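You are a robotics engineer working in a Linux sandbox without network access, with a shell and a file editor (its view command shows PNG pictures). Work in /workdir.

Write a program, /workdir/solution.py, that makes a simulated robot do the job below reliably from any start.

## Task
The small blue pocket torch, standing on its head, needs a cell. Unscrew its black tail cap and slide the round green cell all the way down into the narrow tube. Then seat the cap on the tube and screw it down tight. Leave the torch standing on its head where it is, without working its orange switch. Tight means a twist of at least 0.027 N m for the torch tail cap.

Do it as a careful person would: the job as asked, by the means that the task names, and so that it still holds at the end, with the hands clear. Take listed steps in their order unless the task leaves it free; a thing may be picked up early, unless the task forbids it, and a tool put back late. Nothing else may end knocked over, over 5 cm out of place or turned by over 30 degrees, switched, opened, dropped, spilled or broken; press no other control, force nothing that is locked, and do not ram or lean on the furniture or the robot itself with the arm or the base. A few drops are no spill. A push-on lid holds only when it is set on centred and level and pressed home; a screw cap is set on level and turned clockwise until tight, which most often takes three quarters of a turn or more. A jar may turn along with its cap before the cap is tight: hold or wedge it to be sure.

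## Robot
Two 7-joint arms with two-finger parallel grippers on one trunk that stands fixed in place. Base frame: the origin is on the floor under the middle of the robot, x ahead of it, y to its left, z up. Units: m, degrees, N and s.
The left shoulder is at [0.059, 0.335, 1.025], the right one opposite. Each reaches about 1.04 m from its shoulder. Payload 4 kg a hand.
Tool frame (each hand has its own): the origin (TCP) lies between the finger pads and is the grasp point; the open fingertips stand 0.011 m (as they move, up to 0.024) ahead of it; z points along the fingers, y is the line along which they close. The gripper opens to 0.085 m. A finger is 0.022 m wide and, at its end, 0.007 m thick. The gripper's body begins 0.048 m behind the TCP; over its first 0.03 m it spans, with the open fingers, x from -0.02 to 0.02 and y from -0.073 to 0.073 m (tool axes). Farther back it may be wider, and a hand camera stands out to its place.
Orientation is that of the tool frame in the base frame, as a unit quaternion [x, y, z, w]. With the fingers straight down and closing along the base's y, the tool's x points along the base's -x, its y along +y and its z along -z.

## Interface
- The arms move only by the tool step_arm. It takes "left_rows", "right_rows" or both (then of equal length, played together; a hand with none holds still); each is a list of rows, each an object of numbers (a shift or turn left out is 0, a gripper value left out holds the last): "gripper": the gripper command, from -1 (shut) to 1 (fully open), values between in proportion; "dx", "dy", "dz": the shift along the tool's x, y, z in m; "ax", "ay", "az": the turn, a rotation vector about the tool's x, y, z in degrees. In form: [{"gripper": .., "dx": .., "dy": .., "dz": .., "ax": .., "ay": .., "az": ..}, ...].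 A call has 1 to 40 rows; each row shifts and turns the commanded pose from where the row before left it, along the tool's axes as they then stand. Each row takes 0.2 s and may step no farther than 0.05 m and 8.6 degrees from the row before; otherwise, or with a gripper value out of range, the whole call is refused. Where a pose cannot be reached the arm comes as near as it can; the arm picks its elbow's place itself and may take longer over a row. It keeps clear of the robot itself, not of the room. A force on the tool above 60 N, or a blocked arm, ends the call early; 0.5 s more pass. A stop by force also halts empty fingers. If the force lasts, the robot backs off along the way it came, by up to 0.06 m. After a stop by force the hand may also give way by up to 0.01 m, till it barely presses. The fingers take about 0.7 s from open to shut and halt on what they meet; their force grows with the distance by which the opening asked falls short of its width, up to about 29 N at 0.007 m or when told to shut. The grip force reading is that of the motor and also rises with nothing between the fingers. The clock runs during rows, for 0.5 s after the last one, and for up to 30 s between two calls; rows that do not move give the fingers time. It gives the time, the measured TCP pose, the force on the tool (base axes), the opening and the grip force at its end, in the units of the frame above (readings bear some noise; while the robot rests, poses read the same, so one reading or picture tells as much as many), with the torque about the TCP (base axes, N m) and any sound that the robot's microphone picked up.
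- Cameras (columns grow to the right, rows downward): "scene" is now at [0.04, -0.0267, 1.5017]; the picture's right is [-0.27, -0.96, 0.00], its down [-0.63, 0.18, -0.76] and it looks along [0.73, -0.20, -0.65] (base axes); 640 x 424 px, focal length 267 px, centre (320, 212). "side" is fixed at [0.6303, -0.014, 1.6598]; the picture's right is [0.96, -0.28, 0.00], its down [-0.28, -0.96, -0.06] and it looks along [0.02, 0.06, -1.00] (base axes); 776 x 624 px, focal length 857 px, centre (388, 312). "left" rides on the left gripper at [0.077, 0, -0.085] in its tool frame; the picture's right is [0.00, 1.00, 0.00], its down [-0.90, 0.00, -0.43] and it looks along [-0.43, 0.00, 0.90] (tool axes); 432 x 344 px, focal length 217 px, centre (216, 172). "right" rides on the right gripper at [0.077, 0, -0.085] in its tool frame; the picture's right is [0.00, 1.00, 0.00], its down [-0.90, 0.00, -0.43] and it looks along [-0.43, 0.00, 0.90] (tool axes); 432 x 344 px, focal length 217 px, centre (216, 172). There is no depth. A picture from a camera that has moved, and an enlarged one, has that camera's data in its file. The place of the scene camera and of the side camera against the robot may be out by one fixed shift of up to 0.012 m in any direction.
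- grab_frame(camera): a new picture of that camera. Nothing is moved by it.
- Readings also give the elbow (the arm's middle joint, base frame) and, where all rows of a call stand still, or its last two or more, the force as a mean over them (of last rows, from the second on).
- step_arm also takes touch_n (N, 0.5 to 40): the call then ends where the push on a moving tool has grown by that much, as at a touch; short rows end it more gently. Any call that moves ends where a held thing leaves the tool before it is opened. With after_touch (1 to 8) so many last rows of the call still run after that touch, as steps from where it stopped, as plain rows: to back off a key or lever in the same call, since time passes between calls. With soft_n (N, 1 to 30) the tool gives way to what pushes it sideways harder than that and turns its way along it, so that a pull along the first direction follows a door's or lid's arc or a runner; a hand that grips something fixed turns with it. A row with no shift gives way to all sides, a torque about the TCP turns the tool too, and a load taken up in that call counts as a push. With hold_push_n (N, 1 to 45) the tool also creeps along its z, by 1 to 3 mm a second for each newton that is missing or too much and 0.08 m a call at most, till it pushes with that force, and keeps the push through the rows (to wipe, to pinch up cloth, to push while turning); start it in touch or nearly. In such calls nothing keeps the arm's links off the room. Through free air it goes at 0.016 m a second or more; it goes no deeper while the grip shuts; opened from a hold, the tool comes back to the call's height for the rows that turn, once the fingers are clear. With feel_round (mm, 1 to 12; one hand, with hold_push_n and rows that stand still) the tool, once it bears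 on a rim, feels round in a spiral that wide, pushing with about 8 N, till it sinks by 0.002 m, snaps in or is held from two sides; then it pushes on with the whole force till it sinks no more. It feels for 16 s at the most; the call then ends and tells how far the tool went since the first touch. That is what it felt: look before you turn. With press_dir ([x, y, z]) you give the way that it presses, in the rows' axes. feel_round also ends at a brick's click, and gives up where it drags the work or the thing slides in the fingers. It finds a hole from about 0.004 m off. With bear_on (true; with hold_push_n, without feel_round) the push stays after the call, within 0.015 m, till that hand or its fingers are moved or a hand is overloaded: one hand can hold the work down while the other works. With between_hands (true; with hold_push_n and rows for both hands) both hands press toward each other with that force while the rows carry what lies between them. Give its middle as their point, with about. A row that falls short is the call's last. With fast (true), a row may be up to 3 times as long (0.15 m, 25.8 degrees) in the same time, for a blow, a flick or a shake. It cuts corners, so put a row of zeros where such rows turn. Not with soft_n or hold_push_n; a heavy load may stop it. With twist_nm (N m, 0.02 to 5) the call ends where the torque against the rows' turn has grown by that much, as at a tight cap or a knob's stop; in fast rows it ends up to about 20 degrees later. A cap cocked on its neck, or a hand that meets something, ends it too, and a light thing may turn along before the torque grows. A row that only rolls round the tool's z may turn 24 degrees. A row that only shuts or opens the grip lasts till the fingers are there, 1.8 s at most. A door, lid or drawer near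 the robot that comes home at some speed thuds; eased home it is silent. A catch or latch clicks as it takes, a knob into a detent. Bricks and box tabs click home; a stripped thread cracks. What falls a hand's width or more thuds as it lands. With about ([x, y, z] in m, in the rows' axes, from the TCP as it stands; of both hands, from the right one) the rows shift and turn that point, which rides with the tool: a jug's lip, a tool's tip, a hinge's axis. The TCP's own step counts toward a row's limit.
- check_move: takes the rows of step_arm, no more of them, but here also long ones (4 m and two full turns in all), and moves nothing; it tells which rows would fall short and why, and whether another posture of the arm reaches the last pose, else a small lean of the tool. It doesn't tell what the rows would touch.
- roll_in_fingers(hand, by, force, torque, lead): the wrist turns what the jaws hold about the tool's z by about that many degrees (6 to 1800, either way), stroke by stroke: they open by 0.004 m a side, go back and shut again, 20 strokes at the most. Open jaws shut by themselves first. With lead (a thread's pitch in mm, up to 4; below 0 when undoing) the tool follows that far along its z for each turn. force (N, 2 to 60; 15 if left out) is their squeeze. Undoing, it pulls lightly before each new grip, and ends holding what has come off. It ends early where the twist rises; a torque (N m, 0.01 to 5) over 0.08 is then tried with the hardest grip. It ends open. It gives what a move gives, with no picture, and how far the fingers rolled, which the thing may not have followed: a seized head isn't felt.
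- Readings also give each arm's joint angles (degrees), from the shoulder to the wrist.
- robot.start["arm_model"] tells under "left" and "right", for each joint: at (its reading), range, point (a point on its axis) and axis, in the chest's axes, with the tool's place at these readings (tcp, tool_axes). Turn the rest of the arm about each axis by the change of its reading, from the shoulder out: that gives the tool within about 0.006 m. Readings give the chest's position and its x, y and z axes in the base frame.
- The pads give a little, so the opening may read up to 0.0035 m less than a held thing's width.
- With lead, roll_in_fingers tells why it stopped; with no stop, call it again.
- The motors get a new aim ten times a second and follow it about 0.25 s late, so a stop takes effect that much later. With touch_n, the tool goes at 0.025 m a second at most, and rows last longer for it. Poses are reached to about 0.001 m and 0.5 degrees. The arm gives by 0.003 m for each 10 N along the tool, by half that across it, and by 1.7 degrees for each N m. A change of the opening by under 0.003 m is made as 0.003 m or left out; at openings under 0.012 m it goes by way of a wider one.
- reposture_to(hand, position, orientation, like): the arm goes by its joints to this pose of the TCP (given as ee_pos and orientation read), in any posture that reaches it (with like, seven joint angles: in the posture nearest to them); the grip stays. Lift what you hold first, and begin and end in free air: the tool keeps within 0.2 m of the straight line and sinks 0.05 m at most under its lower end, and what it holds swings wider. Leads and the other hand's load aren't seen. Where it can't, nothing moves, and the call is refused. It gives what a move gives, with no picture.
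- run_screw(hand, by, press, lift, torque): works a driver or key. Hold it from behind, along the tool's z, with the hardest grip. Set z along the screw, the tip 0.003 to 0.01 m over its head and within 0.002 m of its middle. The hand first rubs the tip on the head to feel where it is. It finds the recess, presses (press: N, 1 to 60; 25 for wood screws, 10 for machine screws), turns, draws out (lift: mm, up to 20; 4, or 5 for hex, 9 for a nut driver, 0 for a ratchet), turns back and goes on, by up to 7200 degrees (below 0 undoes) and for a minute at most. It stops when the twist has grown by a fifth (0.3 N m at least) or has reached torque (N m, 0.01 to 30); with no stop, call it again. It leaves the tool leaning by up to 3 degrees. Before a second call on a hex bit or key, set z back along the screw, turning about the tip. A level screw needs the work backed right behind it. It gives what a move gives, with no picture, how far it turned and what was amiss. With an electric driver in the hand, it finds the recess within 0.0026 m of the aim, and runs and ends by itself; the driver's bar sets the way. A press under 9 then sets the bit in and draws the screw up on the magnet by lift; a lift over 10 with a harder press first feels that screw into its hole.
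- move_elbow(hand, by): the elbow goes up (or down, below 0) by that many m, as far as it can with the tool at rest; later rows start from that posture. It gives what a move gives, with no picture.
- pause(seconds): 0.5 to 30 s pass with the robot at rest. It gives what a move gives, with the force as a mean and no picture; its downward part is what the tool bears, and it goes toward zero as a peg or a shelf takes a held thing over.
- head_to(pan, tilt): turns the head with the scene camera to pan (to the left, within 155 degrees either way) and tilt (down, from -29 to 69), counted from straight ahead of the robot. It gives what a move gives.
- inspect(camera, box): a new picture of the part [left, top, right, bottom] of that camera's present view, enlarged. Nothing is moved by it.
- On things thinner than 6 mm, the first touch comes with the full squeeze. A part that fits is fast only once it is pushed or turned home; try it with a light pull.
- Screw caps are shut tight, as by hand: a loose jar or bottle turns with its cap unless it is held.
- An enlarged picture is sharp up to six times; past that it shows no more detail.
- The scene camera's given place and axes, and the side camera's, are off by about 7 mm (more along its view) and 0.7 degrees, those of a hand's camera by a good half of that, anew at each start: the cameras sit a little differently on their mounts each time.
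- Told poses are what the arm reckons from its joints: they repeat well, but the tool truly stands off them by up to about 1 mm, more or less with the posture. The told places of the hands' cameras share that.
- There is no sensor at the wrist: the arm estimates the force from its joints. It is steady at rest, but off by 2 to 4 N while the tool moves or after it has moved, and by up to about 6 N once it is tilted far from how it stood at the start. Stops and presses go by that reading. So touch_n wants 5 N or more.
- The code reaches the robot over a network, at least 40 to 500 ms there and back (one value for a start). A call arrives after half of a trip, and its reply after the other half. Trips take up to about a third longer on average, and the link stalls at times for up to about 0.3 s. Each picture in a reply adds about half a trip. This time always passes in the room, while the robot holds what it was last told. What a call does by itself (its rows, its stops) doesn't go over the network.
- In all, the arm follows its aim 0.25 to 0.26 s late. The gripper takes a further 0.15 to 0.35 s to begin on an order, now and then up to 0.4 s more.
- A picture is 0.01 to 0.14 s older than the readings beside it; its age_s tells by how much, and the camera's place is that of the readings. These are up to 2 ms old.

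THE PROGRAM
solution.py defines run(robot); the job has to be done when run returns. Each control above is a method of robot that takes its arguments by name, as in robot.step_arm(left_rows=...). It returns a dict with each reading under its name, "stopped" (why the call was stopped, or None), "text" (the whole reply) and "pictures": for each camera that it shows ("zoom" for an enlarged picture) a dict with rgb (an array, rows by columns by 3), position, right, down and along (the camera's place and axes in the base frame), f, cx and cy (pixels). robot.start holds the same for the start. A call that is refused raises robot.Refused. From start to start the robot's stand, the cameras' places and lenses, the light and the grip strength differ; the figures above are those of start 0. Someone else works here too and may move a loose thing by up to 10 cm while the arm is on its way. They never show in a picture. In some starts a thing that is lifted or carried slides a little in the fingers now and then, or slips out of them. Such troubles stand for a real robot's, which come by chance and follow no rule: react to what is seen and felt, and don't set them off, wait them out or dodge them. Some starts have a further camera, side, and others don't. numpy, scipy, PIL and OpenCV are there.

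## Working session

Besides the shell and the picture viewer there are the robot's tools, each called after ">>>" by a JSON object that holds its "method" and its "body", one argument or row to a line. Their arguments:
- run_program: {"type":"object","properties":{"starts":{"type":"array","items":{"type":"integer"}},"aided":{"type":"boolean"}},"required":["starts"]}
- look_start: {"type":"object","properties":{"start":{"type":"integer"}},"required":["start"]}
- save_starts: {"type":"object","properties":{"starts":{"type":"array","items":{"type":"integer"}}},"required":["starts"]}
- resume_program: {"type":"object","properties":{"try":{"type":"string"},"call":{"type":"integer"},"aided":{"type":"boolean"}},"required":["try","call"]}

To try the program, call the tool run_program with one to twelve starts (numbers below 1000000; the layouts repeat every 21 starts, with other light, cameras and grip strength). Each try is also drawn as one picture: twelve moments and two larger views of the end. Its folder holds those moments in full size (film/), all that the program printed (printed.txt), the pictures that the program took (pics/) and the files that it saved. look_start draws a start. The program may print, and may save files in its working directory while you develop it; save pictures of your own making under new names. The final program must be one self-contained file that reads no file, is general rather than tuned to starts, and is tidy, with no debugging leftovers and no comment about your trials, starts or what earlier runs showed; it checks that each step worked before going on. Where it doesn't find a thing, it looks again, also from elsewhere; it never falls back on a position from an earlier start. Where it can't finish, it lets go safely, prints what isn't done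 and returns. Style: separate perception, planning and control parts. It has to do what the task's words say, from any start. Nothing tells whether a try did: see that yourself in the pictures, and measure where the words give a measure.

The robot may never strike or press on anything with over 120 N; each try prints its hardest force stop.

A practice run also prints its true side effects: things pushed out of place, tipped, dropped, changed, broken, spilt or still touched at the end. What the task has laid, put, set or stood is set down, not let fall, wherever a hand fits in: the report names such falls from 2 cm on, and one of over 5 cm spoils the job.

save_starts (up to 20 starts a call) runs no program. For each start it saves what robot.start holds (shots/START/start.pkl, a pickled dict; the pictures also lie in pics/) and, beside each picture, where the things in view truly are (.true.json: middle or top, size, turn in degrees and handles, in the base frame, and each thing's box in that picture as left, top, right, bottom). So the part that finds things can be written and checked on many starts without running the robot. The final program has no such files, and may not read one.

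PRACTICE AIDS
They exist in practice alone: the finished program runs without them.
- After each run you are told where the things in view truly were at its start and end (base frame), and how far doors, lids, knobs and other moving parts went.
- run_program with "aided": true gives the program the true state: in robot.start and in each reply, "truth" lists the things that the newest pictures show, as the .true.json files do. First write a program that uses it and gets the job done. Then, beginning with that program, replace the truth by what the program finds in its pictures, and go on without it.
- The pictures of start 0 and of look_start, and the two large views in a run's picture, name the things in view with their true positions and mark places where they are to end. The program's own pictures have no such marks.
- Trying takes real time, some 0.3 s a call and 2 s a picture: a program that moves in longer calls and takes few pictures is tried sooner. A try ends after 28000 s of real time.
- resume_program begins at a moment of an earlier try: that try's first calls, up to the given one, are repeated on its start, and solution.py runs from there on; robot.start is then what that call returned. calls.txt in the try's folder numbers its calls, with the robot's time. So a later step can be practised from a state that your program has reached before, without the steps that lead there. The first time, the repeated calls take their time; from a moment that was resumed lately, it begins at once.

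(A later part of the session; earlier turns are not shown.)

```bash
cd /workdir; mkdir -p viz; cat > tools_montage.py <<'E'
import pickle, json, glob, numpy as np, cv2
def load(s): return pickle.load(open(f'shots/{s}/start.pkl','rb'))
ims=[]
for s in range(21):
    im=cv2.resize(load(s)['pictures']['scene']['rgb'],(480,318),interpolation=cv2.INTER_AREA).copy()
    cv2.putText(im,str(s),(5,20),0,0.7,(255,255,0),2); ims.append(im)
for k in range(2):
    sub=ims[k*12:(k+1)*12]
    while len(sub)%3: sub.append(np.zeros_like(ims[0]))
    m=np.vstack([np.hstack(sub[i:i+3]) for i in range(0,len(sub),3)])
    cv2.imwrite(f'viz/scene{k}.png',m[...,::-1])
ims=[]
for s in range(40):
    d=load(s); p=d['pictures']['side']
    P=np.array(json.load(open(f'shots/{s}/pics/000_side.true.json'))['things'][0]['centre'])
    v=P-p['position']; u=p['cx']+p['f']*v@p['right']/(v@p['along']); w=p['cy']+p['f']*v@p['down']/(v@p['along'])
    im=cv2.getRectSubPix(p['rgb'],(80,80),(float(u),float(w)))
    im=cv2.resize(im,(200,200),interpolation=cv2.INTER_CUBIC)
    cv2.putText(im,str(s),(5,20),0,0.7,(255,255,0),2); ims.append(im)
    print(s,p['position'],p['along'])
m=np.vstack([np.hstack(ims[i:i+8]) for i in range(0,40,8)])
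cv2.imwrite('viz/side_t.png',m[...,::-1])
E
python3 tools_montage.py
```

```text
0 [ 0.6303 -0.014   1.6598] [ 0.0171  0.0598 -0.9981]
1 [ 0.4326 -0.0189  1.626 ] [ 0.2142  0.0736 -0.974 ]
2 [0.8769 0.1886 1.6364] [-0.4324 -0.1843 -0.8826]
3 [ 0.8001 -0.1078  1.5875] [-0.3063  0.2191 -0.9264]
4 [ 0.7283 -0.0488  1.6279] [-0.261   0.1052 -0.9596]
5 [ 0.6068 -0.2619  1.6304] [-0.0048  0.348  -0.9375]
6 [0.6639 0.0591 1.6894] [-0.2078  0.002  -0.9782]
7 [ 0.8176 -0.091   1.6081] [-0.3952  0.1365 -0.9084]
8 [ 0.5855 -0.2788  1.6143] [ 0.0796  0.3963 -0.9147]
9 [0.4348 0.1257 1.7003] [ 0.2586 -0.1637 -0.952 ]
10 [0.6025 0.1229 1.6008] [-0.0343 -0.2279 -0.9731]
11 [ 0.3712 -0.0913  1.6564] [ 0.3533  0.1142 -0.9285]
12 [0.5493 0.1804 1.6788] [ 0.0663 -0.2521 -0.9654]
13 [ 0.5462 -0.0575  1.6856] [ 0.0467  0.1704 -0.9843]
14 [0.7343 0.0084 1.6598] [-0.2387  0.0327 -0.9705]
15 [ 0.6018 -0.0623  1.6883] [ 0.0081 -0.0047 -1.    ]
16 [ 0.414  -0.114   1.6279] [ 0.3035  0.159  -0.9395]
17 [0.6463 0.1555 1.6926] [-0.0328 -0.3157 -0.9483]
18 [0.7204 0.2293 1.6303] [-0.1459 -0.4214 -0.895 ]
19 [0.7197 0.141  2.0327] [-0.1164 -0.2011 -0.9726]
20 [0.7187 0.05   1.6785] [-0.2024  0.0124 -0.9792]
21 [0.6322 0.002  1.6725] [-0.0155 -0.0177 -0.9997]
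22 [ 0.4173 -0.099   1.6315] [ 0.2211  0.2001 -0.9545]
23 [ 0.4354 -0.1881  1.667 ] [ 0.2536  0.2545 -0.9332]
24 [0.894  0.016  1.6197] [-0.4031 -0.0062 -0.9151]
25 [ 0.3332 -0.094   1.6588] [ 0.3302  0.1797 -0.9266]
26 [ 0.3707 -0.1365  1.6305] [ 0.36    0.1892 -0.9136]
27 [ 0.6104 -0.1984  1.6238] [ 0.0093  0.3403 -0.9403]
28 [0.364  0.0668 1.6141] [ 0.3425 -0.0916 -0.935 ]
29 [ 0.5735 -0.157   1.668 ] [ 0.0902  0.2282 -0.9694]
30 [0.7337 0.0596 1.6532] [-0.2063 -0.0681 -0.9761]
31 [ 0.3583 -0.091   1.5576] [ 0.3426  0.2088 -0.916 ]
32 [ 0.7672 -0.1314  1.6647] [-0.2843  0.2084 -0.9358]
33 [ 0.521  -0.2306  1.6697] [ 0.1535  0.3652 -0.9182]
34 [ 0.7275 -0.0709  1.6121] [-0.2374  0.2391 -0.9415]
35 [0.8353 0.1713 1.6182] [-0.3495 -0.1937 -0.9167]
36 [ 0.362  -0.106   1.6343] [ 0.3743  0.1408 -0.9166]
37 [ 0.6478 -0.2697  1.6606] [-0.0334  0.4264 -0.9039]
38 [ 0.3904 -0.1707  1.6379] [ 0.3243  0.2402 -0.915 ]
39 [ 0.5213 -0.0605  1.6809] [ 0.1327  0.0691 -0.9887]
```

View /workdir/viz/scene0.png

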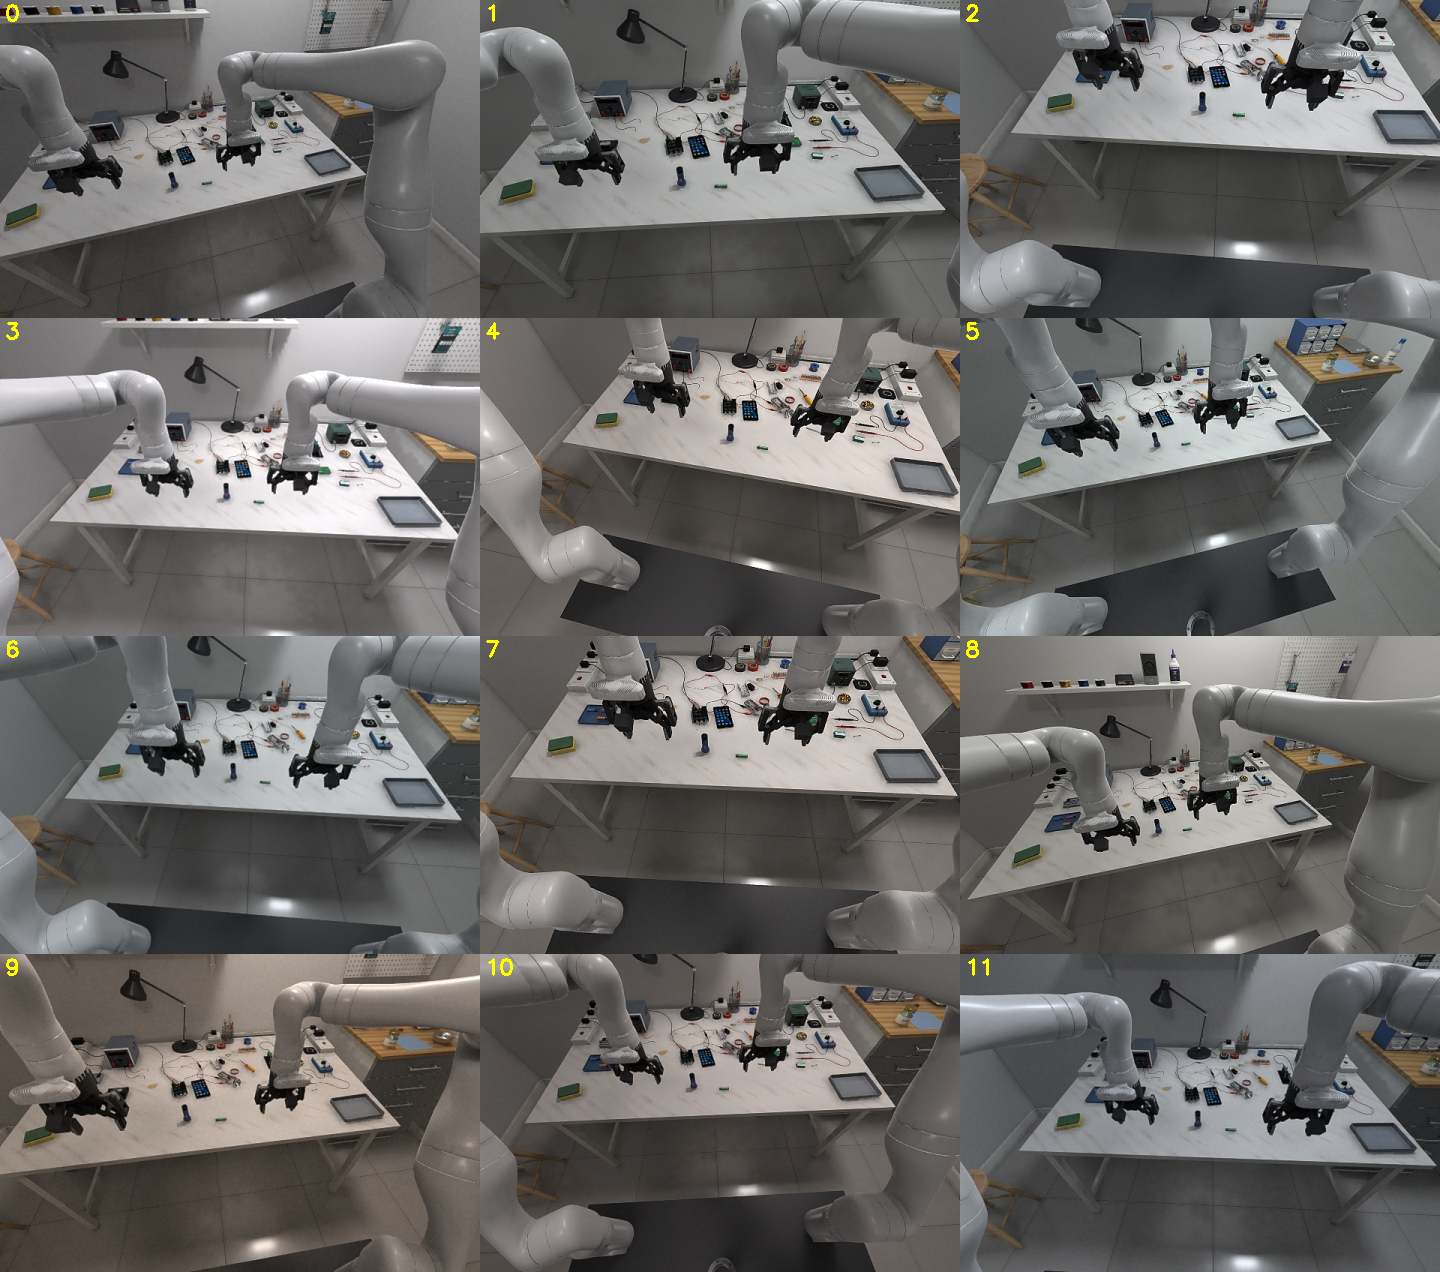

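View /workdir/viz/side_t.png

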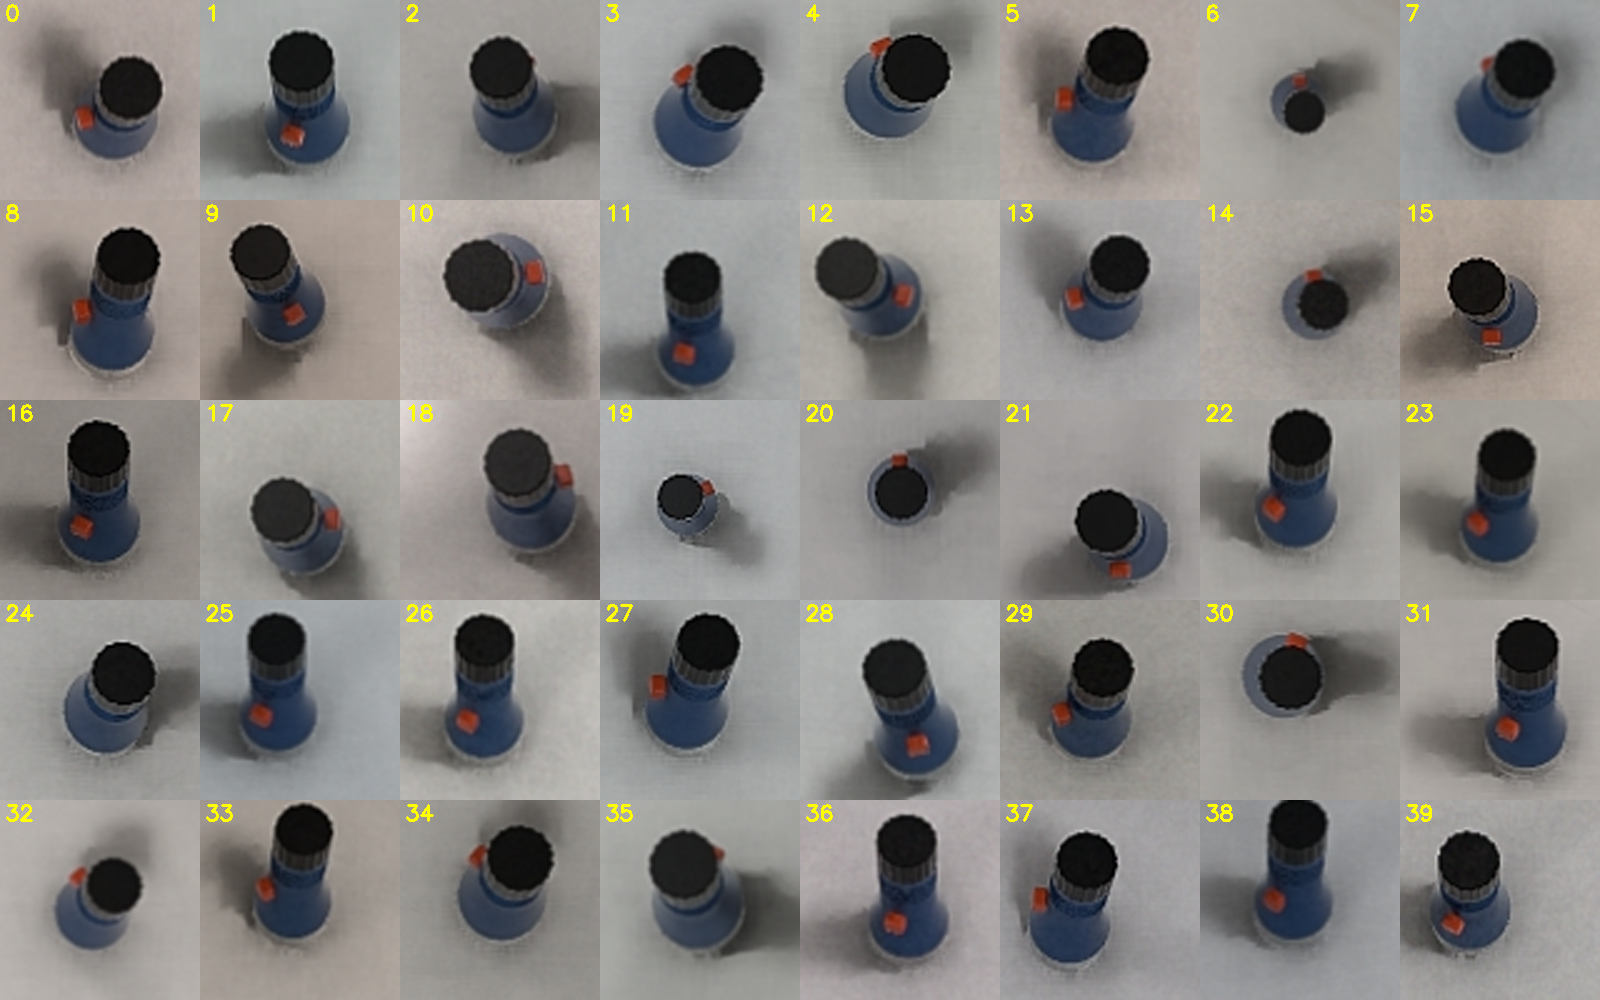

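```bash
mkdir -p /workdir/dev; cd /workdir; cat > dev/kin.py <<'E'
import numpy as np, pickle
from scipy.spatial.transform import Rotation as Rot
from scipy.optimize import least_squares
S=pickle.load(open('/workdir/shots/0/start.pkl','rb'))
CH=np.array(S['chest position'])
def fk(hand,q,links=False):
    m=S['arm_model'][hand]; R=np.eye(3); t=np.zeros(3); pts=[]
    for p,a,q0,qi in zip(m['point'],m['axis'],m['at'],q):
        p=np.array(p); a=np.array(a)/np.linalg.norm(a)
        pts.append(R@p+t+CH)
        Ri=Rot.from_rotvec(a*np.radians(qi-q0)).as_matrix()
        t=R@(p-Ri@p)+t; R=R@Ri
    P=R@np.array(m['tcp'])+t+CH; M=R@np.array(m['tool_axes']).T
    return (P,M,pts) if links else (P,M)
def ik(hand,P,M,q0=None):
    m=S['arm_model'][hand]; q0=np.array(m['at'] if q0 is None else q0,float); rg=np.array(m['range'])
    def res(q):
        p,r=fk(hand,q); return np.r_[(p-P)*1000,np.degrees(Rot.from_matrix(r@M.T).as_rotvec())*5,(q-q0)*0.002]
    s=least_squares(res,np.clip(q0,rg[:,0]+.1,rg[:,1]-.1),bounds=(rg[:,0],rg[:,1]))
    return s.x,np.linalg.norm(s.fun[:3]),np.linalg.norm(s.fun[3:6])/5
def aim(az,tilt,up=True):
    a,t=np.radians(az),np.radians(tilt)
    z=np.array([np.sin(t)*np.cos(a),np.sin(t)*np.sin(a),-np.cos(t)])
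    x=np.array([np.cos(t)*np.cos(a),np.cos(t)*np.sin(a),np.sin(t)])*(1 if up else -1)
    return np.c_[x,np.cross(z,x),z]
if __name__=='__main__':
    np.set_printoptions(precision=1,suppress=True)
    for T in [(0.73,0.1),(0.68,0.1),(0.73,0.05)]:
        for h in ('left','right'):
            q,e,a=ik(h,np.array([*T,0.86]),aim(60 if h=='right' else -60,0)); print(T,h,'vertical',q,round(e,1),round(a,1))
        for az in (-90,-70,-50):
            q,e,a=ik('left',np.array([*T,0.82]),aim(az,80)); print('  hold',az,q,round(e,1),round(a,1))
        for az in (0,30,60,90):
          for up in (True,False):
            q,e,a=ik('right',np.array([*T,0.86]),aim(az,30,up)); print('  cap',az,up,q,round(e,1),round(a,1))
E
python3 dev/kin.py
```

```text
(0.73, 0.1) left vertical [17.7 69.8 -7.3 20.8  6.8 89.6 39.7] 0.0 0.0
(0.73, 0.1) right vertical [  34.9   79.3  136.6    2.  -136.2   94.8   26.5] 34.2 7.4
  hold -90 [-17.7  91.1 -42.3  39.3 -36.4  75.2 117.5] 0.0 0.0
  hold -70 [-26.6  83.3 -43.   73.6 -60.1  44.5 141.6] 0.0 0.0
  hold -50 [  -9.8   70.3  -14.2   95.8 -121.7   60.9  175. ] 0.0 0.0
  cap 0 True [ 55.5  67.2  50.6  46.8 146.6 -53.  154.1] 0.0 0.0
  cap 0 False [ 34.5  63.1 -16.2  45.1  41.4  54.6 121.7] 0.0 0.0
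  cap 30 True [ 38.7  57.3  13.4  56.8 -15.   37.2   5.2] 0.0 0.0
  cap 30 False [ 22.2  60.4 -28.8  55.6  39.5  41.4 155.2] 0.0 0.0
  cap 60 True [ 22.8  61.  -10.4  48.7 -10.1  45.9  39.7] 0.0 0.0
  cap 60 False [  5.   84.2 -95.5  56.3  92.3  66.5 175. ] 11.6 3.8
  cap 90 True [ 19.9  78.9 -35.   10.3   7.1  79.8  66.1] 0.0 0.0
  cap 90 False [ -1.4  78.2 -80.7  76.1  91.6  48.6 175. ] 60.0 23.4
(0.68, 0.1) left vertical [20.8 58.   1.6 46.5 -1.4 75.6 40.5] 0.0 0.0
(0.68, 0.1) right vertical [  37.    78.9  136.1    2.  -135.7   99.3   24.4] 15.4 3.3
  hold -90 [-22.1  85.3 -38.4  57.9 -42.5  68.3 127.2] 0.0 0.0
  hold -70 [-28.5  79.7 -39.3  85.5 -70.8  44.5 154.2] 0.0 0.0
  hold -50 [  -0.7   67.5   -0.2  106.1 -128.3   75.8  175. ] 0.0 0.0
  cap 0 True [ 62.3  62.4  49.8  60.2 148.3 -46.7 154.6] 0.0 0.0
  cap 0 False [ 36.1  57.1 -15.7  58.5  44.7  50.1 112.8] 0.0 0.0
  cap 30 True [ 45.3  52.2  19.5  69.4 -22.8  31.4   9.3] 0.0 0.0
  cap 30 False [ 23.2  54.7 -27.   68.1  43.   35.8 146.1] 0.0 0.0
  cap 60 True [ 25.9  54.1  -5.7  63.6 -17.5  37.8  43.3] 0.0 0.0
  cap 60 False [  3.2  76.7 -81.7  62.2  76.9  59.1 175. ] 0.0 0.0
  cap 90 True [ 16.5  65.5 -24.7  41.9  -5.3  61.6  67.3] 0.0 0.0
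  cap 90 False [ -2.3  79.8 -86.3  80.1  91.7  54.7 175. ] 50.4 19.3
(0.73, 0.05) left vertical [  24.9   78.5  130.3    2.  -130.   102.3   36.7] 2.3 0.5
(0.73, 0.05) right vertical [  31.8   79.   136.4    2.  -136.    97.6   29.6] 22.5 4.8
  hold -90 [-14.   90.8 -43.   41.  -37.8  70.5 117.8] 0.0 0.0
  hold -70 [-22.9  84.4 -45.7  74.2 -63.1  39.4 144.3] 0.0 0.0
  hold -50 [  -1.7   69.8  -11.    95.4 -129.1   62.4  175. ] 0.0 0.0
  cap 0 True [ 54.6  62.5  47.6  58.  147.  -45.9 160.8] 0.0 0.0
  cap 0 False [ 29.8  58.2 -16.2  56.3  42.8  48.4 120.3] 0.0 0.0
  cap 30 True [ 35.9  53.7  14.3  65.  -20.8  33.3  14.1] 0.0 0.0
  cap 30 False [ 16.3  57.2 -29.9  63.7  40.4  37.2 155.9] 0.0 0.0
  cap 60 True [ 18.5  57.7  -9.9  56.1 -14.1  43.3  46.3] 0.0 0.0
  cap 60 False [ -1.4  84.5 -96.5  62.6  92.2  67.2 175. ] 11.3 3.8
  cap 90 True [ 12.9  72.2 -29.6  26.8   0.   72.3  70. ] 0.0 0.0
  cap 90 False [ -6.8  77.  -80.2  81.1  91.5  47.9 175. ] 60.2 23.8
```

```bash
cd /workdir; cat > dev/base.py <<'E'
import numpy as np, pickle, time, cv2
from scipy.spatial.transform import Rotation as Rot
np.set_printoptions(precision=4,suppress=True,linewidth=200)
def aim(az,tilt,up=True):
    a,t=np.radians(az),np.radians(tilt)
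    z=np.array([np.sin(t)*np.cos(a),np.sin(t)*np.sin(a),-np.cos(t)])
    x=np.array([np.cos(t)*np.cos(a),np.cos(t)*np.sin(a),np.sin(t)])*(1 if up else -1)
    return np.c_[x,np.cross(z,x),z]
def mkrow(P0,R0,P1,R1):
    d=R0.T@(P1-P0); a=np.degrees(Rot.from_matrix(R0.T@R1).as_rotvec())
    return dict(zip(('dx','dy','dz','ax','ay','az'),map(float,[*d,*a])))
def line(P0,R0,P1,R1,step=0.03,turn=7):
    rv=Rot.from_matrix(R0.T@R1).as_rotvec()
    n=int(max(1,np.ceil(np.linalg.norm(P1-P0)/step),np.ceil(np.degrees(np.linalg.norm(rv))/turn)))
    return [(P0+(P1-P0)*k/n,R0@Rot.from_rotvec(rv*k/n).as_matrix()) for k in range(1,n+1)]
class Dev:
    def __init__(s,robot):
        s.r=robot; s.last=robot.start; s.n=0
    def pose(s,h):
        return np.array(s.last[h+'_ee_pos']),Rot.from_quat(s.last[h+'_orientation']).as_matrix()
    def show(s,tag,hs=('left','right')):
        L=s.last
        print(f"[{tag}] t={L['time']} stop={L['stopped']} pics={list(L.get('pictures',{}))}")
        for h in hs: print('   ',h,L[h+'_ee_pos'],'F',L[h+'_ft_force'],'T',L[h+'_wrist_torque'],'w',L[h+'_width'],L[h+'_gripper_force'],'q',L[h+'_joint angles'])
    def play(s,h,poses,grip=None,**kw):
        P,R=s.pose(h); rows=[]
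        for P1,R1 in poses:
            rows.append(mkrow(P,R,P1,R1)); P,R=P1,R1
            if grip is not None: rows[-1]['gripper']=grip
        for i in range(0,len(rows),40):
            s.last=s.r.step_arm(**{h+'_rows':rows[i:i+40]},**kw)
            if s.last['stopped']: break
        p,r=s.pose(h)
        print('   err mm',(p-P)*1000,'deg',np.degrees(Rot.from_matrix(r@R.T).as_rotvec()))
        return s.last
    def go(s,h,P1,R1=None,step=0.03,turn=7,**kw):
        P,R=s.pose(h)
        return s.play(h,line(P,R,np.array(P1,float),R if R1 is None else R1,step,turn),**kw)
    def grip(s,h,g):
        s.last=s.r.step_arm(**{h+'_rows':[{'gripper':g}]}); return s.last
    def pause(s,t=1):
        s.last=s.r.pause(seconds=t); return s.last
    def keep(s,name,pic,reply):
        pickle.dump(dict(pic=pic,reply={k:v for k,v in reply.items() if k!='pictures'},last={k:v for k,v in s.last.items() if k!='pictures'}),open(f'{name}.pkl','wb'))
        cv2.imwrite(f'{name}.png',pic['rgb'][...,::-1])
    def grab(s,cam,name):
        r=s.r.grab_frame(camera=cam); p=r['pictures'][cam]; s.keep(name,p,r); return p
    def zoom(s,cam,pic,X,half,name):
        u,v=proj(pic,X); H,W=pic['rgb'].shape[:2]
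        box=[int(max(0,u-half)),int(max(0,v-half)),int(min(W,u+half)),int(min(H,v+half))]
        r=s.r.inspect(camera=cam,box=box); p=r['pictures']['zoom']; s.keep(name,p,r)
        print(name,box,p['rgb'].shape,p['f'],p['cx'],p['cy'],list(r))
        return p
def proj(p,X):
    v=np.asarray(X)-p['position']; z=v@p['along']
    return p['cx']+p['f']*(v@p['right'])/z,p['cy']+p['f']*(v@p['down'])/z
def truth(d,name):
    for t in (d['truth']['things'] if isinstance(d['truth'],dict) else d['truth']):
        if t['name']==name: return t
E
cat > dev/e1.py <<'E'
def run(robot):
    D=Dev(robot); print(robot.start['truth'])
    T=np.array(truth(robot.start,'pocket torch')['centre']); C=np.array(truth(robot.start,'rechargeable cell')['centre'])
    R=aim(-70,80); G=np.array([T[0],T[1],0.82])
    P0,R0=D.pose('left')
    D.go('left',G-0.10*R[:,2]+[0,0,0.12],R); print(D.last['text']); D.show('L1')
    D.go('left',G-0.06*R[:,2],R); D.show('L2')
    p=D.grab('left','a_left'); D.zoom('left',p,[T[0],T[1],0.805],70,'a_leftzoom')
    D.zoom('left',p,[T[0],T[1],0.83],35,'a_leftzoom2')
    D.last=robot.head_to(pan=5,tilt=40); D.show('head')
    p=D.grab('scene','a_scene'); D.zoom('scene',p,G+[0,0.05,0.03],60,'a_scenezoom')
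    R=aim(50,30); 
    D.go('right',np.array([T[0],T[1],0.95])-0.05*R[:,2],R); D.show('R1')
    p=D.grab('right','a_right'); D.zoom('right',p,[T[0],T[1],0.82],50,'a_rightzoom')
    R=aim(90,45)
    D.go('right',C-0.08*R[:,2]+[0,0,0.1],R); D.show('R2')
    D.go('right',C-0.08*R[:,2],R); D.show('R3')
    p=D.grab('right','b_right'); D.zoom('right',p,C,50,'b_rightzoom')
    p=D.grab('scene','b_scene'); D.zoom('scene',p,C+[0,-0.05,0.06],60,'b_scenezoom')
    p=D.grab('side','b_side')
    for i in range(3): D.pause(1); D.show('pause')
    print(D.last['text'])
E
cat dev/base.py dev/e1.py > solution.py
```

```text
(no output)
```

>>> {"method": "run_program", "body": {
  "starts": [0],
  "aided": true
}}

```text
start 0: the program ran to its end; ended at 23 s after 21 calls; force stops 0; side effects: none; picture: runs/003_start0/film.png
truly, at the start (base frame, m): pocket torch middle [0.73, 0.1, 0.798], turned -90.0 degrees; rechargeable cell middle [0.71, -0.05, 0.767], turned 90.0 degrees; pocket torch tube top [0.73, 0.1, 0.79], turned -90.0 degrees; torch tail cap middle [0.73, 0.1, 0.844], turned -90.0 degrees; pocket torch switch middle [0.715, 0.1, 0.802], slid to -0.0 (shut 0.0, open 0.006)
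truly, at the end (base frame, m): pocket torch middle [0.73, 0.1, 0.798], turned -90.0 degrees; rechargeable cell middle [0.71, -0.05, 0.767], turned 90.0 degrees; pocket torch tube top [0.73, 0.1, 0.79], turned -90.0 degrees; torch tail cap middle [0.73, 0.1, 0.844], turned -90.0 degrees; pocket torch switch middle [0.715, 0.1, 0.802], slid to -0.0 (shut 0.0, open 0.006); treble knob middle [0.899, 0.152, 0.771], turned to 50.0 degrees (shut -135.0, open 135.0); bass knob middle [0.904, 0.133, 0.771], turned to -0.0 degrees (shut -135.0, open 135.0); volume knob middle [0.908, 0.114, 0.771], turned to 70.0 degrees (shut 0.0, open 270.0); amplifier middle [0.957, 0.145, 0.77], turned 102.0 degrees; stylus middle [0.87, -0.301, 0.764], turned 75.0 degrees; torch reflector middle [0.961, -0.157, 0.777], turned -58.0 degrees; red clip jaw middle [0.98, -0.079, 0.767], turned to -0.0 degrees (shut 0.0, open 14.0); phone middle [0.951, 0.036, 0.764], turned -78.0 degrees; red clip middle [0.979, -0.079, 0.764], turned 164.0 degrees; black lamp wire middle [0.989, -0.137, 0.782]; switch cap middle [0.988, -0.166, 0.761], turned -132.0 degrees
truly, parts that move: pocket torch switch slides from 0 (shut) to 6 (open) mm: -0 at the start, -0 to -0 on the way, -0 at the end; treble knob turns from -135 (shut) to 135 (open) degrees: 50 at the start, 50 to 50 on the way, 50 at the end; bass knob turns from -135 (shut) to 135 (open) degrees: -0 at the start, -0 to -0 on the way, -0 at the end; volume knob turns from 0 (shut) to 270 (open) degrees: 70 at the start, 70 to 70 on the way, 70 at the end; cell tester sliding contact slides from 0 (shut) to 12 (open) mm: 0 at the start, 0 to 0 on the way, 0 at the end; red clip jaw turns from 0 (shut) to 14 (open) degrees: -0 at the start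, -0 to -0 on the way, -0 at the end; small black clip jaw turns from 0 (shut) to 14 (open) degrees: -0 at the start, -0 to -0 on the way, -0 at the end
51 0.1 q [-12.9, 62.3, -37.2, 52.2, -13.9, 66.9, 90.0]
   err mm [ 0.5    -0.4315 -0.4685] deg [-0.178  -0.1059  0.0439]
[R3] t=16.9 stop=None pics=[]
    left [0.7096, 0.1547, 0.8313] F [-0.9, -1.8, 1.5] T [0.23, -0.19, 0.22] w 0.0851 0.1 q [-29.2, 77.9, -33.7, 77.3, -65.5, 53.5, 144.4]
    right [0.7105, -0.107, 0.8231] F [-0.6, 2.1, 1.1] T [-0.34, -0.19, 0.12] w 0.0851 0.0 q [-13.1, 70.0, -36.5, 55.2, -12.6, 58.9, 95.7]
b_rightzoom [164, 118, 264, 218] (344, 432, 3) 746.5 222.9 185.8 ['stopped', 'text', '3.44 times; it has an f, cx and cy of its own', 'truth', 'pictures']
b_scenezoom [307, 180, 427, 300] (424, 640, 3) 943.6 153.9 113.1 ['stopped', 'text', '3.53 times; it has an f, cx and cy of its own', 'truth', 'pictures']
[pause] t=19.7 stop=None pics=[]
    left [0.7097, 0.1547, 0.8312] F [-1.0, -1.7, 1.4] T [0.24, -0.21, 0.24] w 0.0851 0.1 q [-29.2, 77.9, -33.7, 77.3, -65.5, 53.5, 144.4]
    right [0.7104, -0.1072, 0.8232] F [-0.5, 1.8, 1.1] T [-0.36, -0.19, 0.11] w 0.0851 0.0 q [-13.1, 69.9, -36.4, 55.3, -12.6, 58.9, 95.6]
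[pause] t=21.3 stop=None pics=[]
    left [0.7097, 0.1547, 0.8312] F [-1.1, -1.9, 1.4] T [0.22, -0.21, 0.25] w 0.0851 0.1 q [-29.2, 77.9, -33.7, 77.3, -65.5, 53.5, 144.4]
    right [0.7104, -0.1072, 0.8232] F [-0.5, 1.7, 0.9] T [-0.32, -0.18, 0.11] w 0.0851 0.1 q [-13.1, 69.9, -36.4, 55.3, -12.6, 58.9, 95.6]
[pause] t=23.0 stop=None pics=[]
    left [0.7097, 0.1547, 0.8312] F [-1.0, -1.8, 1.5] T [0.25, -0.21, 0.24] w 0.0851 0.1 q [-29.2, 77.9, -33.7, 77.3, -65.5, 53.5, 144.4]
    right [0.7104, -0.1072, 0.8232] F [-0.4, 1.8, 1.0] T [-0.33, -0.19, 0.12] w 0.0851 0.0 q [-13.1, 69.9, -36.4, 55.3, -12.6, 58.9, 95.6]
time: 23.0
left_ee_pos: [0.7097, 0.1547, 0.8312]
left_orientation: [0.627, -0.441, 0.526, 0.369]
left_ft_force: [-1.0, -1.8, 1.5]
left_mean force: [-1.04, -1.84, 1.42]
left_wrist_torque: [0.25, -0.21, 0.24]
left_width: 0.0851
left_gripper_force: 0.1
left_joint angles: [-29.2, 77.9, -33.7, 77.3, -65.5, 53.5, 144.4]
left_elbow: [0.4149, 0.5362, 1.1159]
right_ee_pos: [0.7104, -0.1072, 0.8232]
right_orientation: [0.654, 0.655, 0.269, -0.268]
right_ft_force: [-0.4, 1.8, 1.0]
right_mean force: [-0.48, 1.81, 0.94]
right_wrist_torque: [-0.33, -0.19, 0.12]
right_width: 0.0851
right_gripper_force: 0.0
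right_joint angles: [-13.1, 69.9, -36.4, 55.3, -12.6, 58.9, 95.6]
right_elbow: [0.442, -0.4259, 1.173]
chest position: [0.0, -0.0001, 1.0249]
chest axes: [[1.0, 0.0, 0.0], [0.0, 1.0, 0.0], [0.0, 0.0, 1.0]]
head pan, tilt: [5.0, 39.9]
```

```bash
cd /workdir; ls -R runs/003_start0 | head -70; cat runs/003_start0/printed.txt | cut -c1-260 | head -70; cat runs/003_start0/calls.txt
```

```text
runs/003_start0:
a_left.pkl
a_left.png
a_leftzoom.pkl
a_leftzoom.png
a_leftzoom2.pkl
a_leftzoom2.png
a_right.pkl
a_right.png
a_rightzoom.pkl
a_rightzoom.png
a_scene.pkl
a_scene.png
a_scenezoom.pkl
a_scenezoom.png
b_right.pkl
b_right.png
b_rightzoom.pkl
b_rightzoom.png
b_scene.pkl
b_scene.png
b_scenezoom.pkl
b_scenezoom.png
b_side.pkl
b_side.png
calls.txt
film
film.png
pics
printed.txt
solution.py

runs/003_start0/film:
00_0s.png
01_6s.png
02_6s.png
03_8s.png
04_8s.png
05_13s.png
06_13s.png
07_18s.png
08_18s.png
09_23s.png
10_23s.png
11_23s.png

runs/003_start0/pics:
000_left.json
000_left.png
000_right.json
000_right.png
000_scene.json
000_scene.png
000_side.json
000_side.png
004_left.json
004_left.png
005_zoom.json
005_zoom.png
006_zoom.json
006_zoom.png
008_scene.json
008_scene.png
009_zoom.json
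009_zoom.png
011_right.json
011_right.png
012_zoom.json
012_zoom.png
016_right.json
[{'name': 'pocket torch', 'centre': [0.73, 0.1, 0.798], 'size': [0.035, 0.035, 0.076], 'yaw': -90.0, 'tilt': 0, 'foot_top_z': [0.76, 0.836]}, {'name': 'rechargeable cell', 'centre': [0.71, -0.05, 0.767], 'size': [0.05, 0.014, 0.014], 'yaw': 90.0, 'tilt': 0, 'f
   err mm [-0.3176  0.8583 -0.2648] deg [0.0984 0.2131 0.2437]
time: 4.5
left_ee_pos: [0.696, 0.1934, 0.9571]
left_orientation: [0.63, -0.438, 0.526, 0.368]
left_ft_force: [-1.3, -0.4, 1.1]
left_wrist_torque: [0.18, -0.31, 0.28]
left_width: 0.0851
left_gripper_force: 0.0
left_joint angles: [-33.9, 62.7, -33.8, 82.9, -65.0, 57.8, 134.3]
left_elbow: [0.3649, 0.543, 1.221]
right_ee_pos: [0.5197, -0.159, 1.0319]
right_orientation: [0.0, 1.0, 0.0, 0.001]
right_ft_force: [-0.3, 0.0, -0.2]
right_wrist_torque: [0.01, 0.07, 0.05]
right_width: 0.0851
right_gripper_force: 0.0
right_joint angles: [-0.9, 29.9, -36.2, 75.0, 17.4, 80.4, 145.6]
right_elbow: [0.2671, -0.3401, 1.3911]
left joints allow a turn about the tool's z of: [130.0, -310.0]
chest position: [0.0001, -0.0001, 1.0249]
chest axes: [[1.0, 0.0, -0.0001], [0.0, 1.0, 0.0], [0.0001, 0.0, 1.0]]
head pan, tilt: [-15.6, 40.9]
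[L1] t=4.5 stop=None pics=[]
    left [0.696, 0.1934, 0.9571] F [-1.3, -0.4, 1.1] T [0.18, -0.31, 0.28] w 0.0851 0.0 q [-33.9, 62.7, -33.8, 82.9, -65.0, 57.8, 134.3]
    right [0.5197, -0.159, 1.0319] F [-0.3, 0.0, -0.2] T [0.01, 0.07, 0.05] w 0.0851 0.0 q [-0.9, 29.9, -36.2, 75.0, 17.4, 80.4, 145.6]
   err mm [ 0.3094 -1.025   0.8811] deg [ 0.0989 -0.1468 -0.3056]
[L2] t=6.1 stop=None pics=[]
    left [0.7101, 0.1545, 0.8313] F [-1.9, -1.1, 1.5] T [0.21, -0.26, 0.43] w 0.0851 0.0 q [-29.1, 78.0, -33.7, 77.0, -65.5, 53.7, 144.4]
    right [0.5196, -0.1591, 1.0321] F [-0.5, -0.1, 0.0] T [0.05, 0.11, 0.07] w 0.0851 0.1 q [-0.9, 29.9, -36.2, 75.0, 17.4, 80.4, 145.6]
a_leftzoom [145, 127, 285, 267] (344, 432, 3) 533.2 218.5 110.6 ['stopped', 'text', '2.46 times; it has an f, cx and cy of its own', 'truth', 'pictures']
a_leftzoom2 [180, 136, 250, 206] (344, 432, 3) 1066.4 220.9 176.9 ['stopped', 'text', '4.91 times; it has an f, cx and cy of its own', 'truth', 'pictures']
[head] t=8.1 stop=None pics=[]
    left [0.7097, 0.1546, 0.8312] F [-1.7, -0.8, 1.4] T [0.25, -0.21, 0.46] w 0.0851 0.1 q [-29.2, 77.9, -33.7, 77.3, -65.6, 53.5, 144.4]
    right [0.5196, -0.1591, 1.032] F [-0.5, 0.0, 0.1] T [0.03, 0.1, 0.06] w 0.0851 0.0 q [-0.9, 29.9, -36.2, 75.0, 17.4, 80.4, 145.6]
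a_scenezoom [237, 167, 357, 287] (424, 640, 3) 943.6 401.3 159.0 ['stopped', 'text', '3.53 times; it has an f, cx and cy of its own', 'truth', 'pictures']
   err mm [-0.0303 -0.0489 -0.1013] deg [ 0.034   0.1042 -0.0249]
[R1] t=13.0 stop=None pics=[]
    left [0.7097, 0.1547, 0.8312] F [-1.2, -1.5, 1.3] T [0.1, -0.25, 0.26] w 0.0851 0.1 q [-29.2, 77.9, -33.7, 77.3, -65.5, 53.5, 144.4]
    right [0.7139, 0.0808, 0.9932] F [-0.5, 0.8, -0.3] T [-0.18, -0.11, -0.08] w 0.0851 0.1 q [24.9, 49.0, -7.3, 48.8, -6.3, 54.6, 23.9]
a_rightzoom [165, 138, 265, 238] (344, 432, 3) 746.5 219.4 117.0 ['stopped', 'text', '3.44 times; it has an f, cx and cy of its own', 'truth', 'pictures']
   err mm [-0.4     0.7685  0.8315] deg [ 0.3332 -0.2556 -0.0182]
[R2] t=15.5 stop=None pics=[]
    left [0.7096, 0.1545, 0.8314] F [-0.8, -1.9, 1.7] T [0.3, -0.19, 0.18] w 0.0851 0.2 q [-29.2, 77.9, -33.7, 77.3, -65.6, 53.5, 144.4]
    right [0.7096, -0.1058, 0.9244] F [-1.5, 0.7, 0.9] T [-0.16, -0.2, -0.17] w 0.0851 0.1 q [-12.9, 62.3, -37.2, 52.2, -13.9, 66.9, 90.0]
   err mm [ 0.5    -0.4315 -0.4685] deg [-0.178  -0.1059  0.0439]
[R3] t=16.9 stop=None pics=[]
    left [0.7096, 0.1547, 0.8313] F [-0.9, -1.8, 1.5] T [0.23, -0.19, 0.22] w 0.0851 0.1 q [-29.2, 77.9, -33.7, 77.3, -65.5, 53.5, 144.4]
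    right [0.7105, -0.107, 0.8231] F [-0.6, 2.1, 1.1] T [-0.34, -0.19, 0.12] w 0.0851 0.0 q [-13.1, 70.0, -36.5, 55.2, -12.6, 58.9, 95.7]
b_rightzoom [164, 118, 264, 218] (344, 432, 3) 746.5 222.9 185.8 ['stopped', 'text', '3.44 times; it has an f, cx and cy of its own', 'truth', 'pictures']
b_scenezoom [307, 180, 427, 300] (424, 640, 3) 943.6 153.9 113.1 ['stopped', 'text', '3.53 times; it has an f, cx and cy of its own', 'truth', 'pictures']
[pause] t=19.7 stop=None pics=[]
    left [0.7097, 0.1547, 0.8312] F [-1.0, -1.7, 1.4] T [0.24, -0.21, 0.24] w 0.0851 0.1 q [-29.2, 77.9, -33.7, 77.3, -65.5, 53.5, 144.4]
    right [0.7104, -0.1072, 0.8232] F [-0.5, 1.8, 1.1] T [-0.36, -0.19, 0.11] w 0.0851 0.0 q [-13.1, 69.9, -36.4, 55.3, -12.6, 58.9, 95.6]
[pause] t=21.3 stop=None pics=[]
    left [0.7097, 0.1547, 0.8312] F [-1.1, -1.9, 1.4] T [0.22, -0.21, 0.25] w 0.0851 0.1 q [-29.2, 77.9, -33.7, 77.3, -65.5, 53.5, 144.4]
    right [0.7104, -0.1072, 0.8232] F [-0.5, 1.7, 0.9] T [-0.32, -0.18, 0.11] w 0.0851 0.1 q [-13.1, 69.9, -36.4, 55.3, -12.6, 58.9, 95.6]
[pause] t=23.0 stop=None pics=[]
    left [0.7097, 0.1547, 0.8312] F [-1.0, -1.8, 1.5] T [0.25, -0.21, 0.24] w 0.0851 0.1 q [-29.2, 77.9, -33.7, 77.3, -65.5, 53.5, 144.4]
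    right [0.7104, -0.1072, 0.8232] F [-0.4, 1.8, 1.0] T [-0.33, -0.19, 0.12] w 0.0851 0.0 q [-13.1, 69.9, -36.4, 55.3, -12.6, 58.9, 95.6]
time: 23.0
left_ee_pos: [0.7097, 0.1547, 0.8312]
left_orientation: [0.627, -0.441, 0.526, 0.369]
left_ft_force: [-1.0, -1.8, 1.5]
left_mean force: [-1.04, -1.84, 1.42]
left_wrist_torque: [0.25, -0.21, 0.24]
left_width: 0.0851
left_gripper_force: 0.1
left_joint angles: [-29.2, 77.9, -33.7, 77.3, -65.5, 53.5, 144.4]
left_elbow: [0.4149, 0.5362, 1.1159]
1 4.5 s step_arm
2 6.1 s step_arm
3 6.3 s grab_frame
4 6.5 s inspect
5 6.7 s inspect
6 8.1 s head_to
7 8.3 s grab_frame
8 8.5 s inspect
9 13.0 s step_arm
10 13.2 s grab_frame
11 13.4 s inspect
12 15.5 s step_arm
13 16.9 s step_arm
14 17.1 s grab_frame
15 17.3 s inspect
16 17.5 s grab_frame
17 17.8 s inspect
18 18.0 s grab_frame
19 19.7 s pause
20 21.3 s pause
21 23.0 s pause
```

View /workdir/runs/003_start0/film.png

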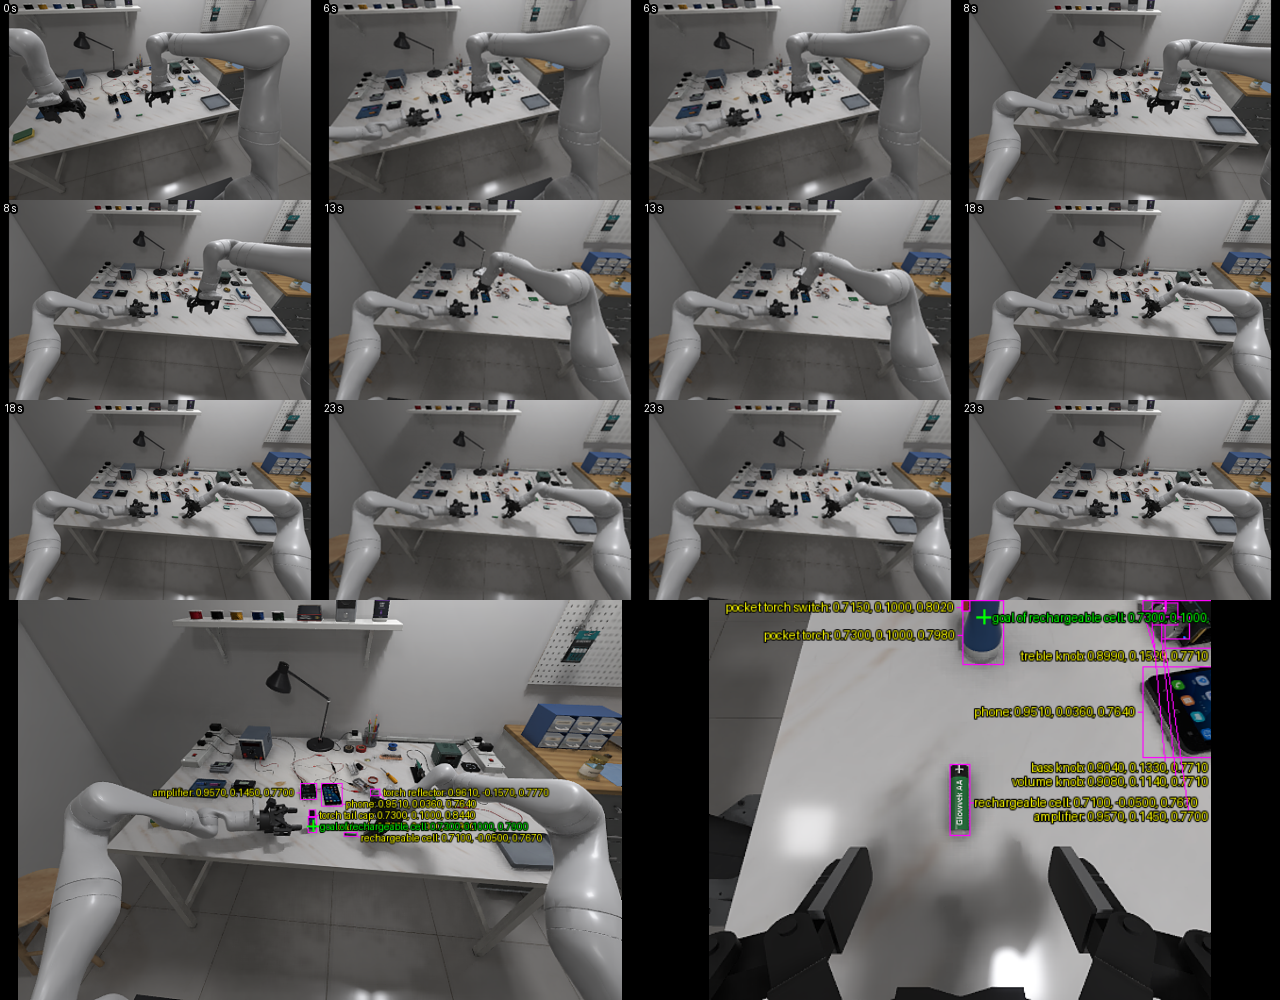

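```bash
cd /workdir; cat > dev/mont.py <<'E'
import sys,cv2,numpy as np
def mont(files,out,cols=3,h=430,w=None):
    ims=[]
    for f in files:
        im=cv2.imread(f) if isinstance(f,str) else f
        s=h/im.shape[0]; im=cv2.resize(im,None,fx=s,fy=s,interpolation=cv2.INTER_CUBIC if s>1 else cv2.INTER_AREA)
        if isinstance(f,str): cv2.putText(im,f.split('/')[-1][:-4],(5,16),0,0.5,(0,255,255),1)
        ims.append(im)
    W=max(i.shape[1] for i in ims); ims=[cv2.copyMakeBorder(i,0,h-i.shape[0],0,W-i.shape[1],0) for i in ims]
    while len(ims)%cols: ims.append(np.zeros_like(ims[0]))
    cv2.imwrite(out,np.vstack([np.hstack(ims[i:i+cols]) for i in range(0,len(ims),cols)]))
if __name__=='__main__': mont(sys.argv[4:],sys.argv[1],int(sys.argv[2]),int(sys.argv[3]))
E
cd runs/003_start0; python3 ../../dev/mont.py ../../viz/m.png 3 400 a_left.png a_leftzoom.png a_leftzoom2.png a_right.png a_rightzoom.png a_scenezoom.png b_rightzoom.png b_scenezoom.png b_side.png
```

```text
(no output)
```

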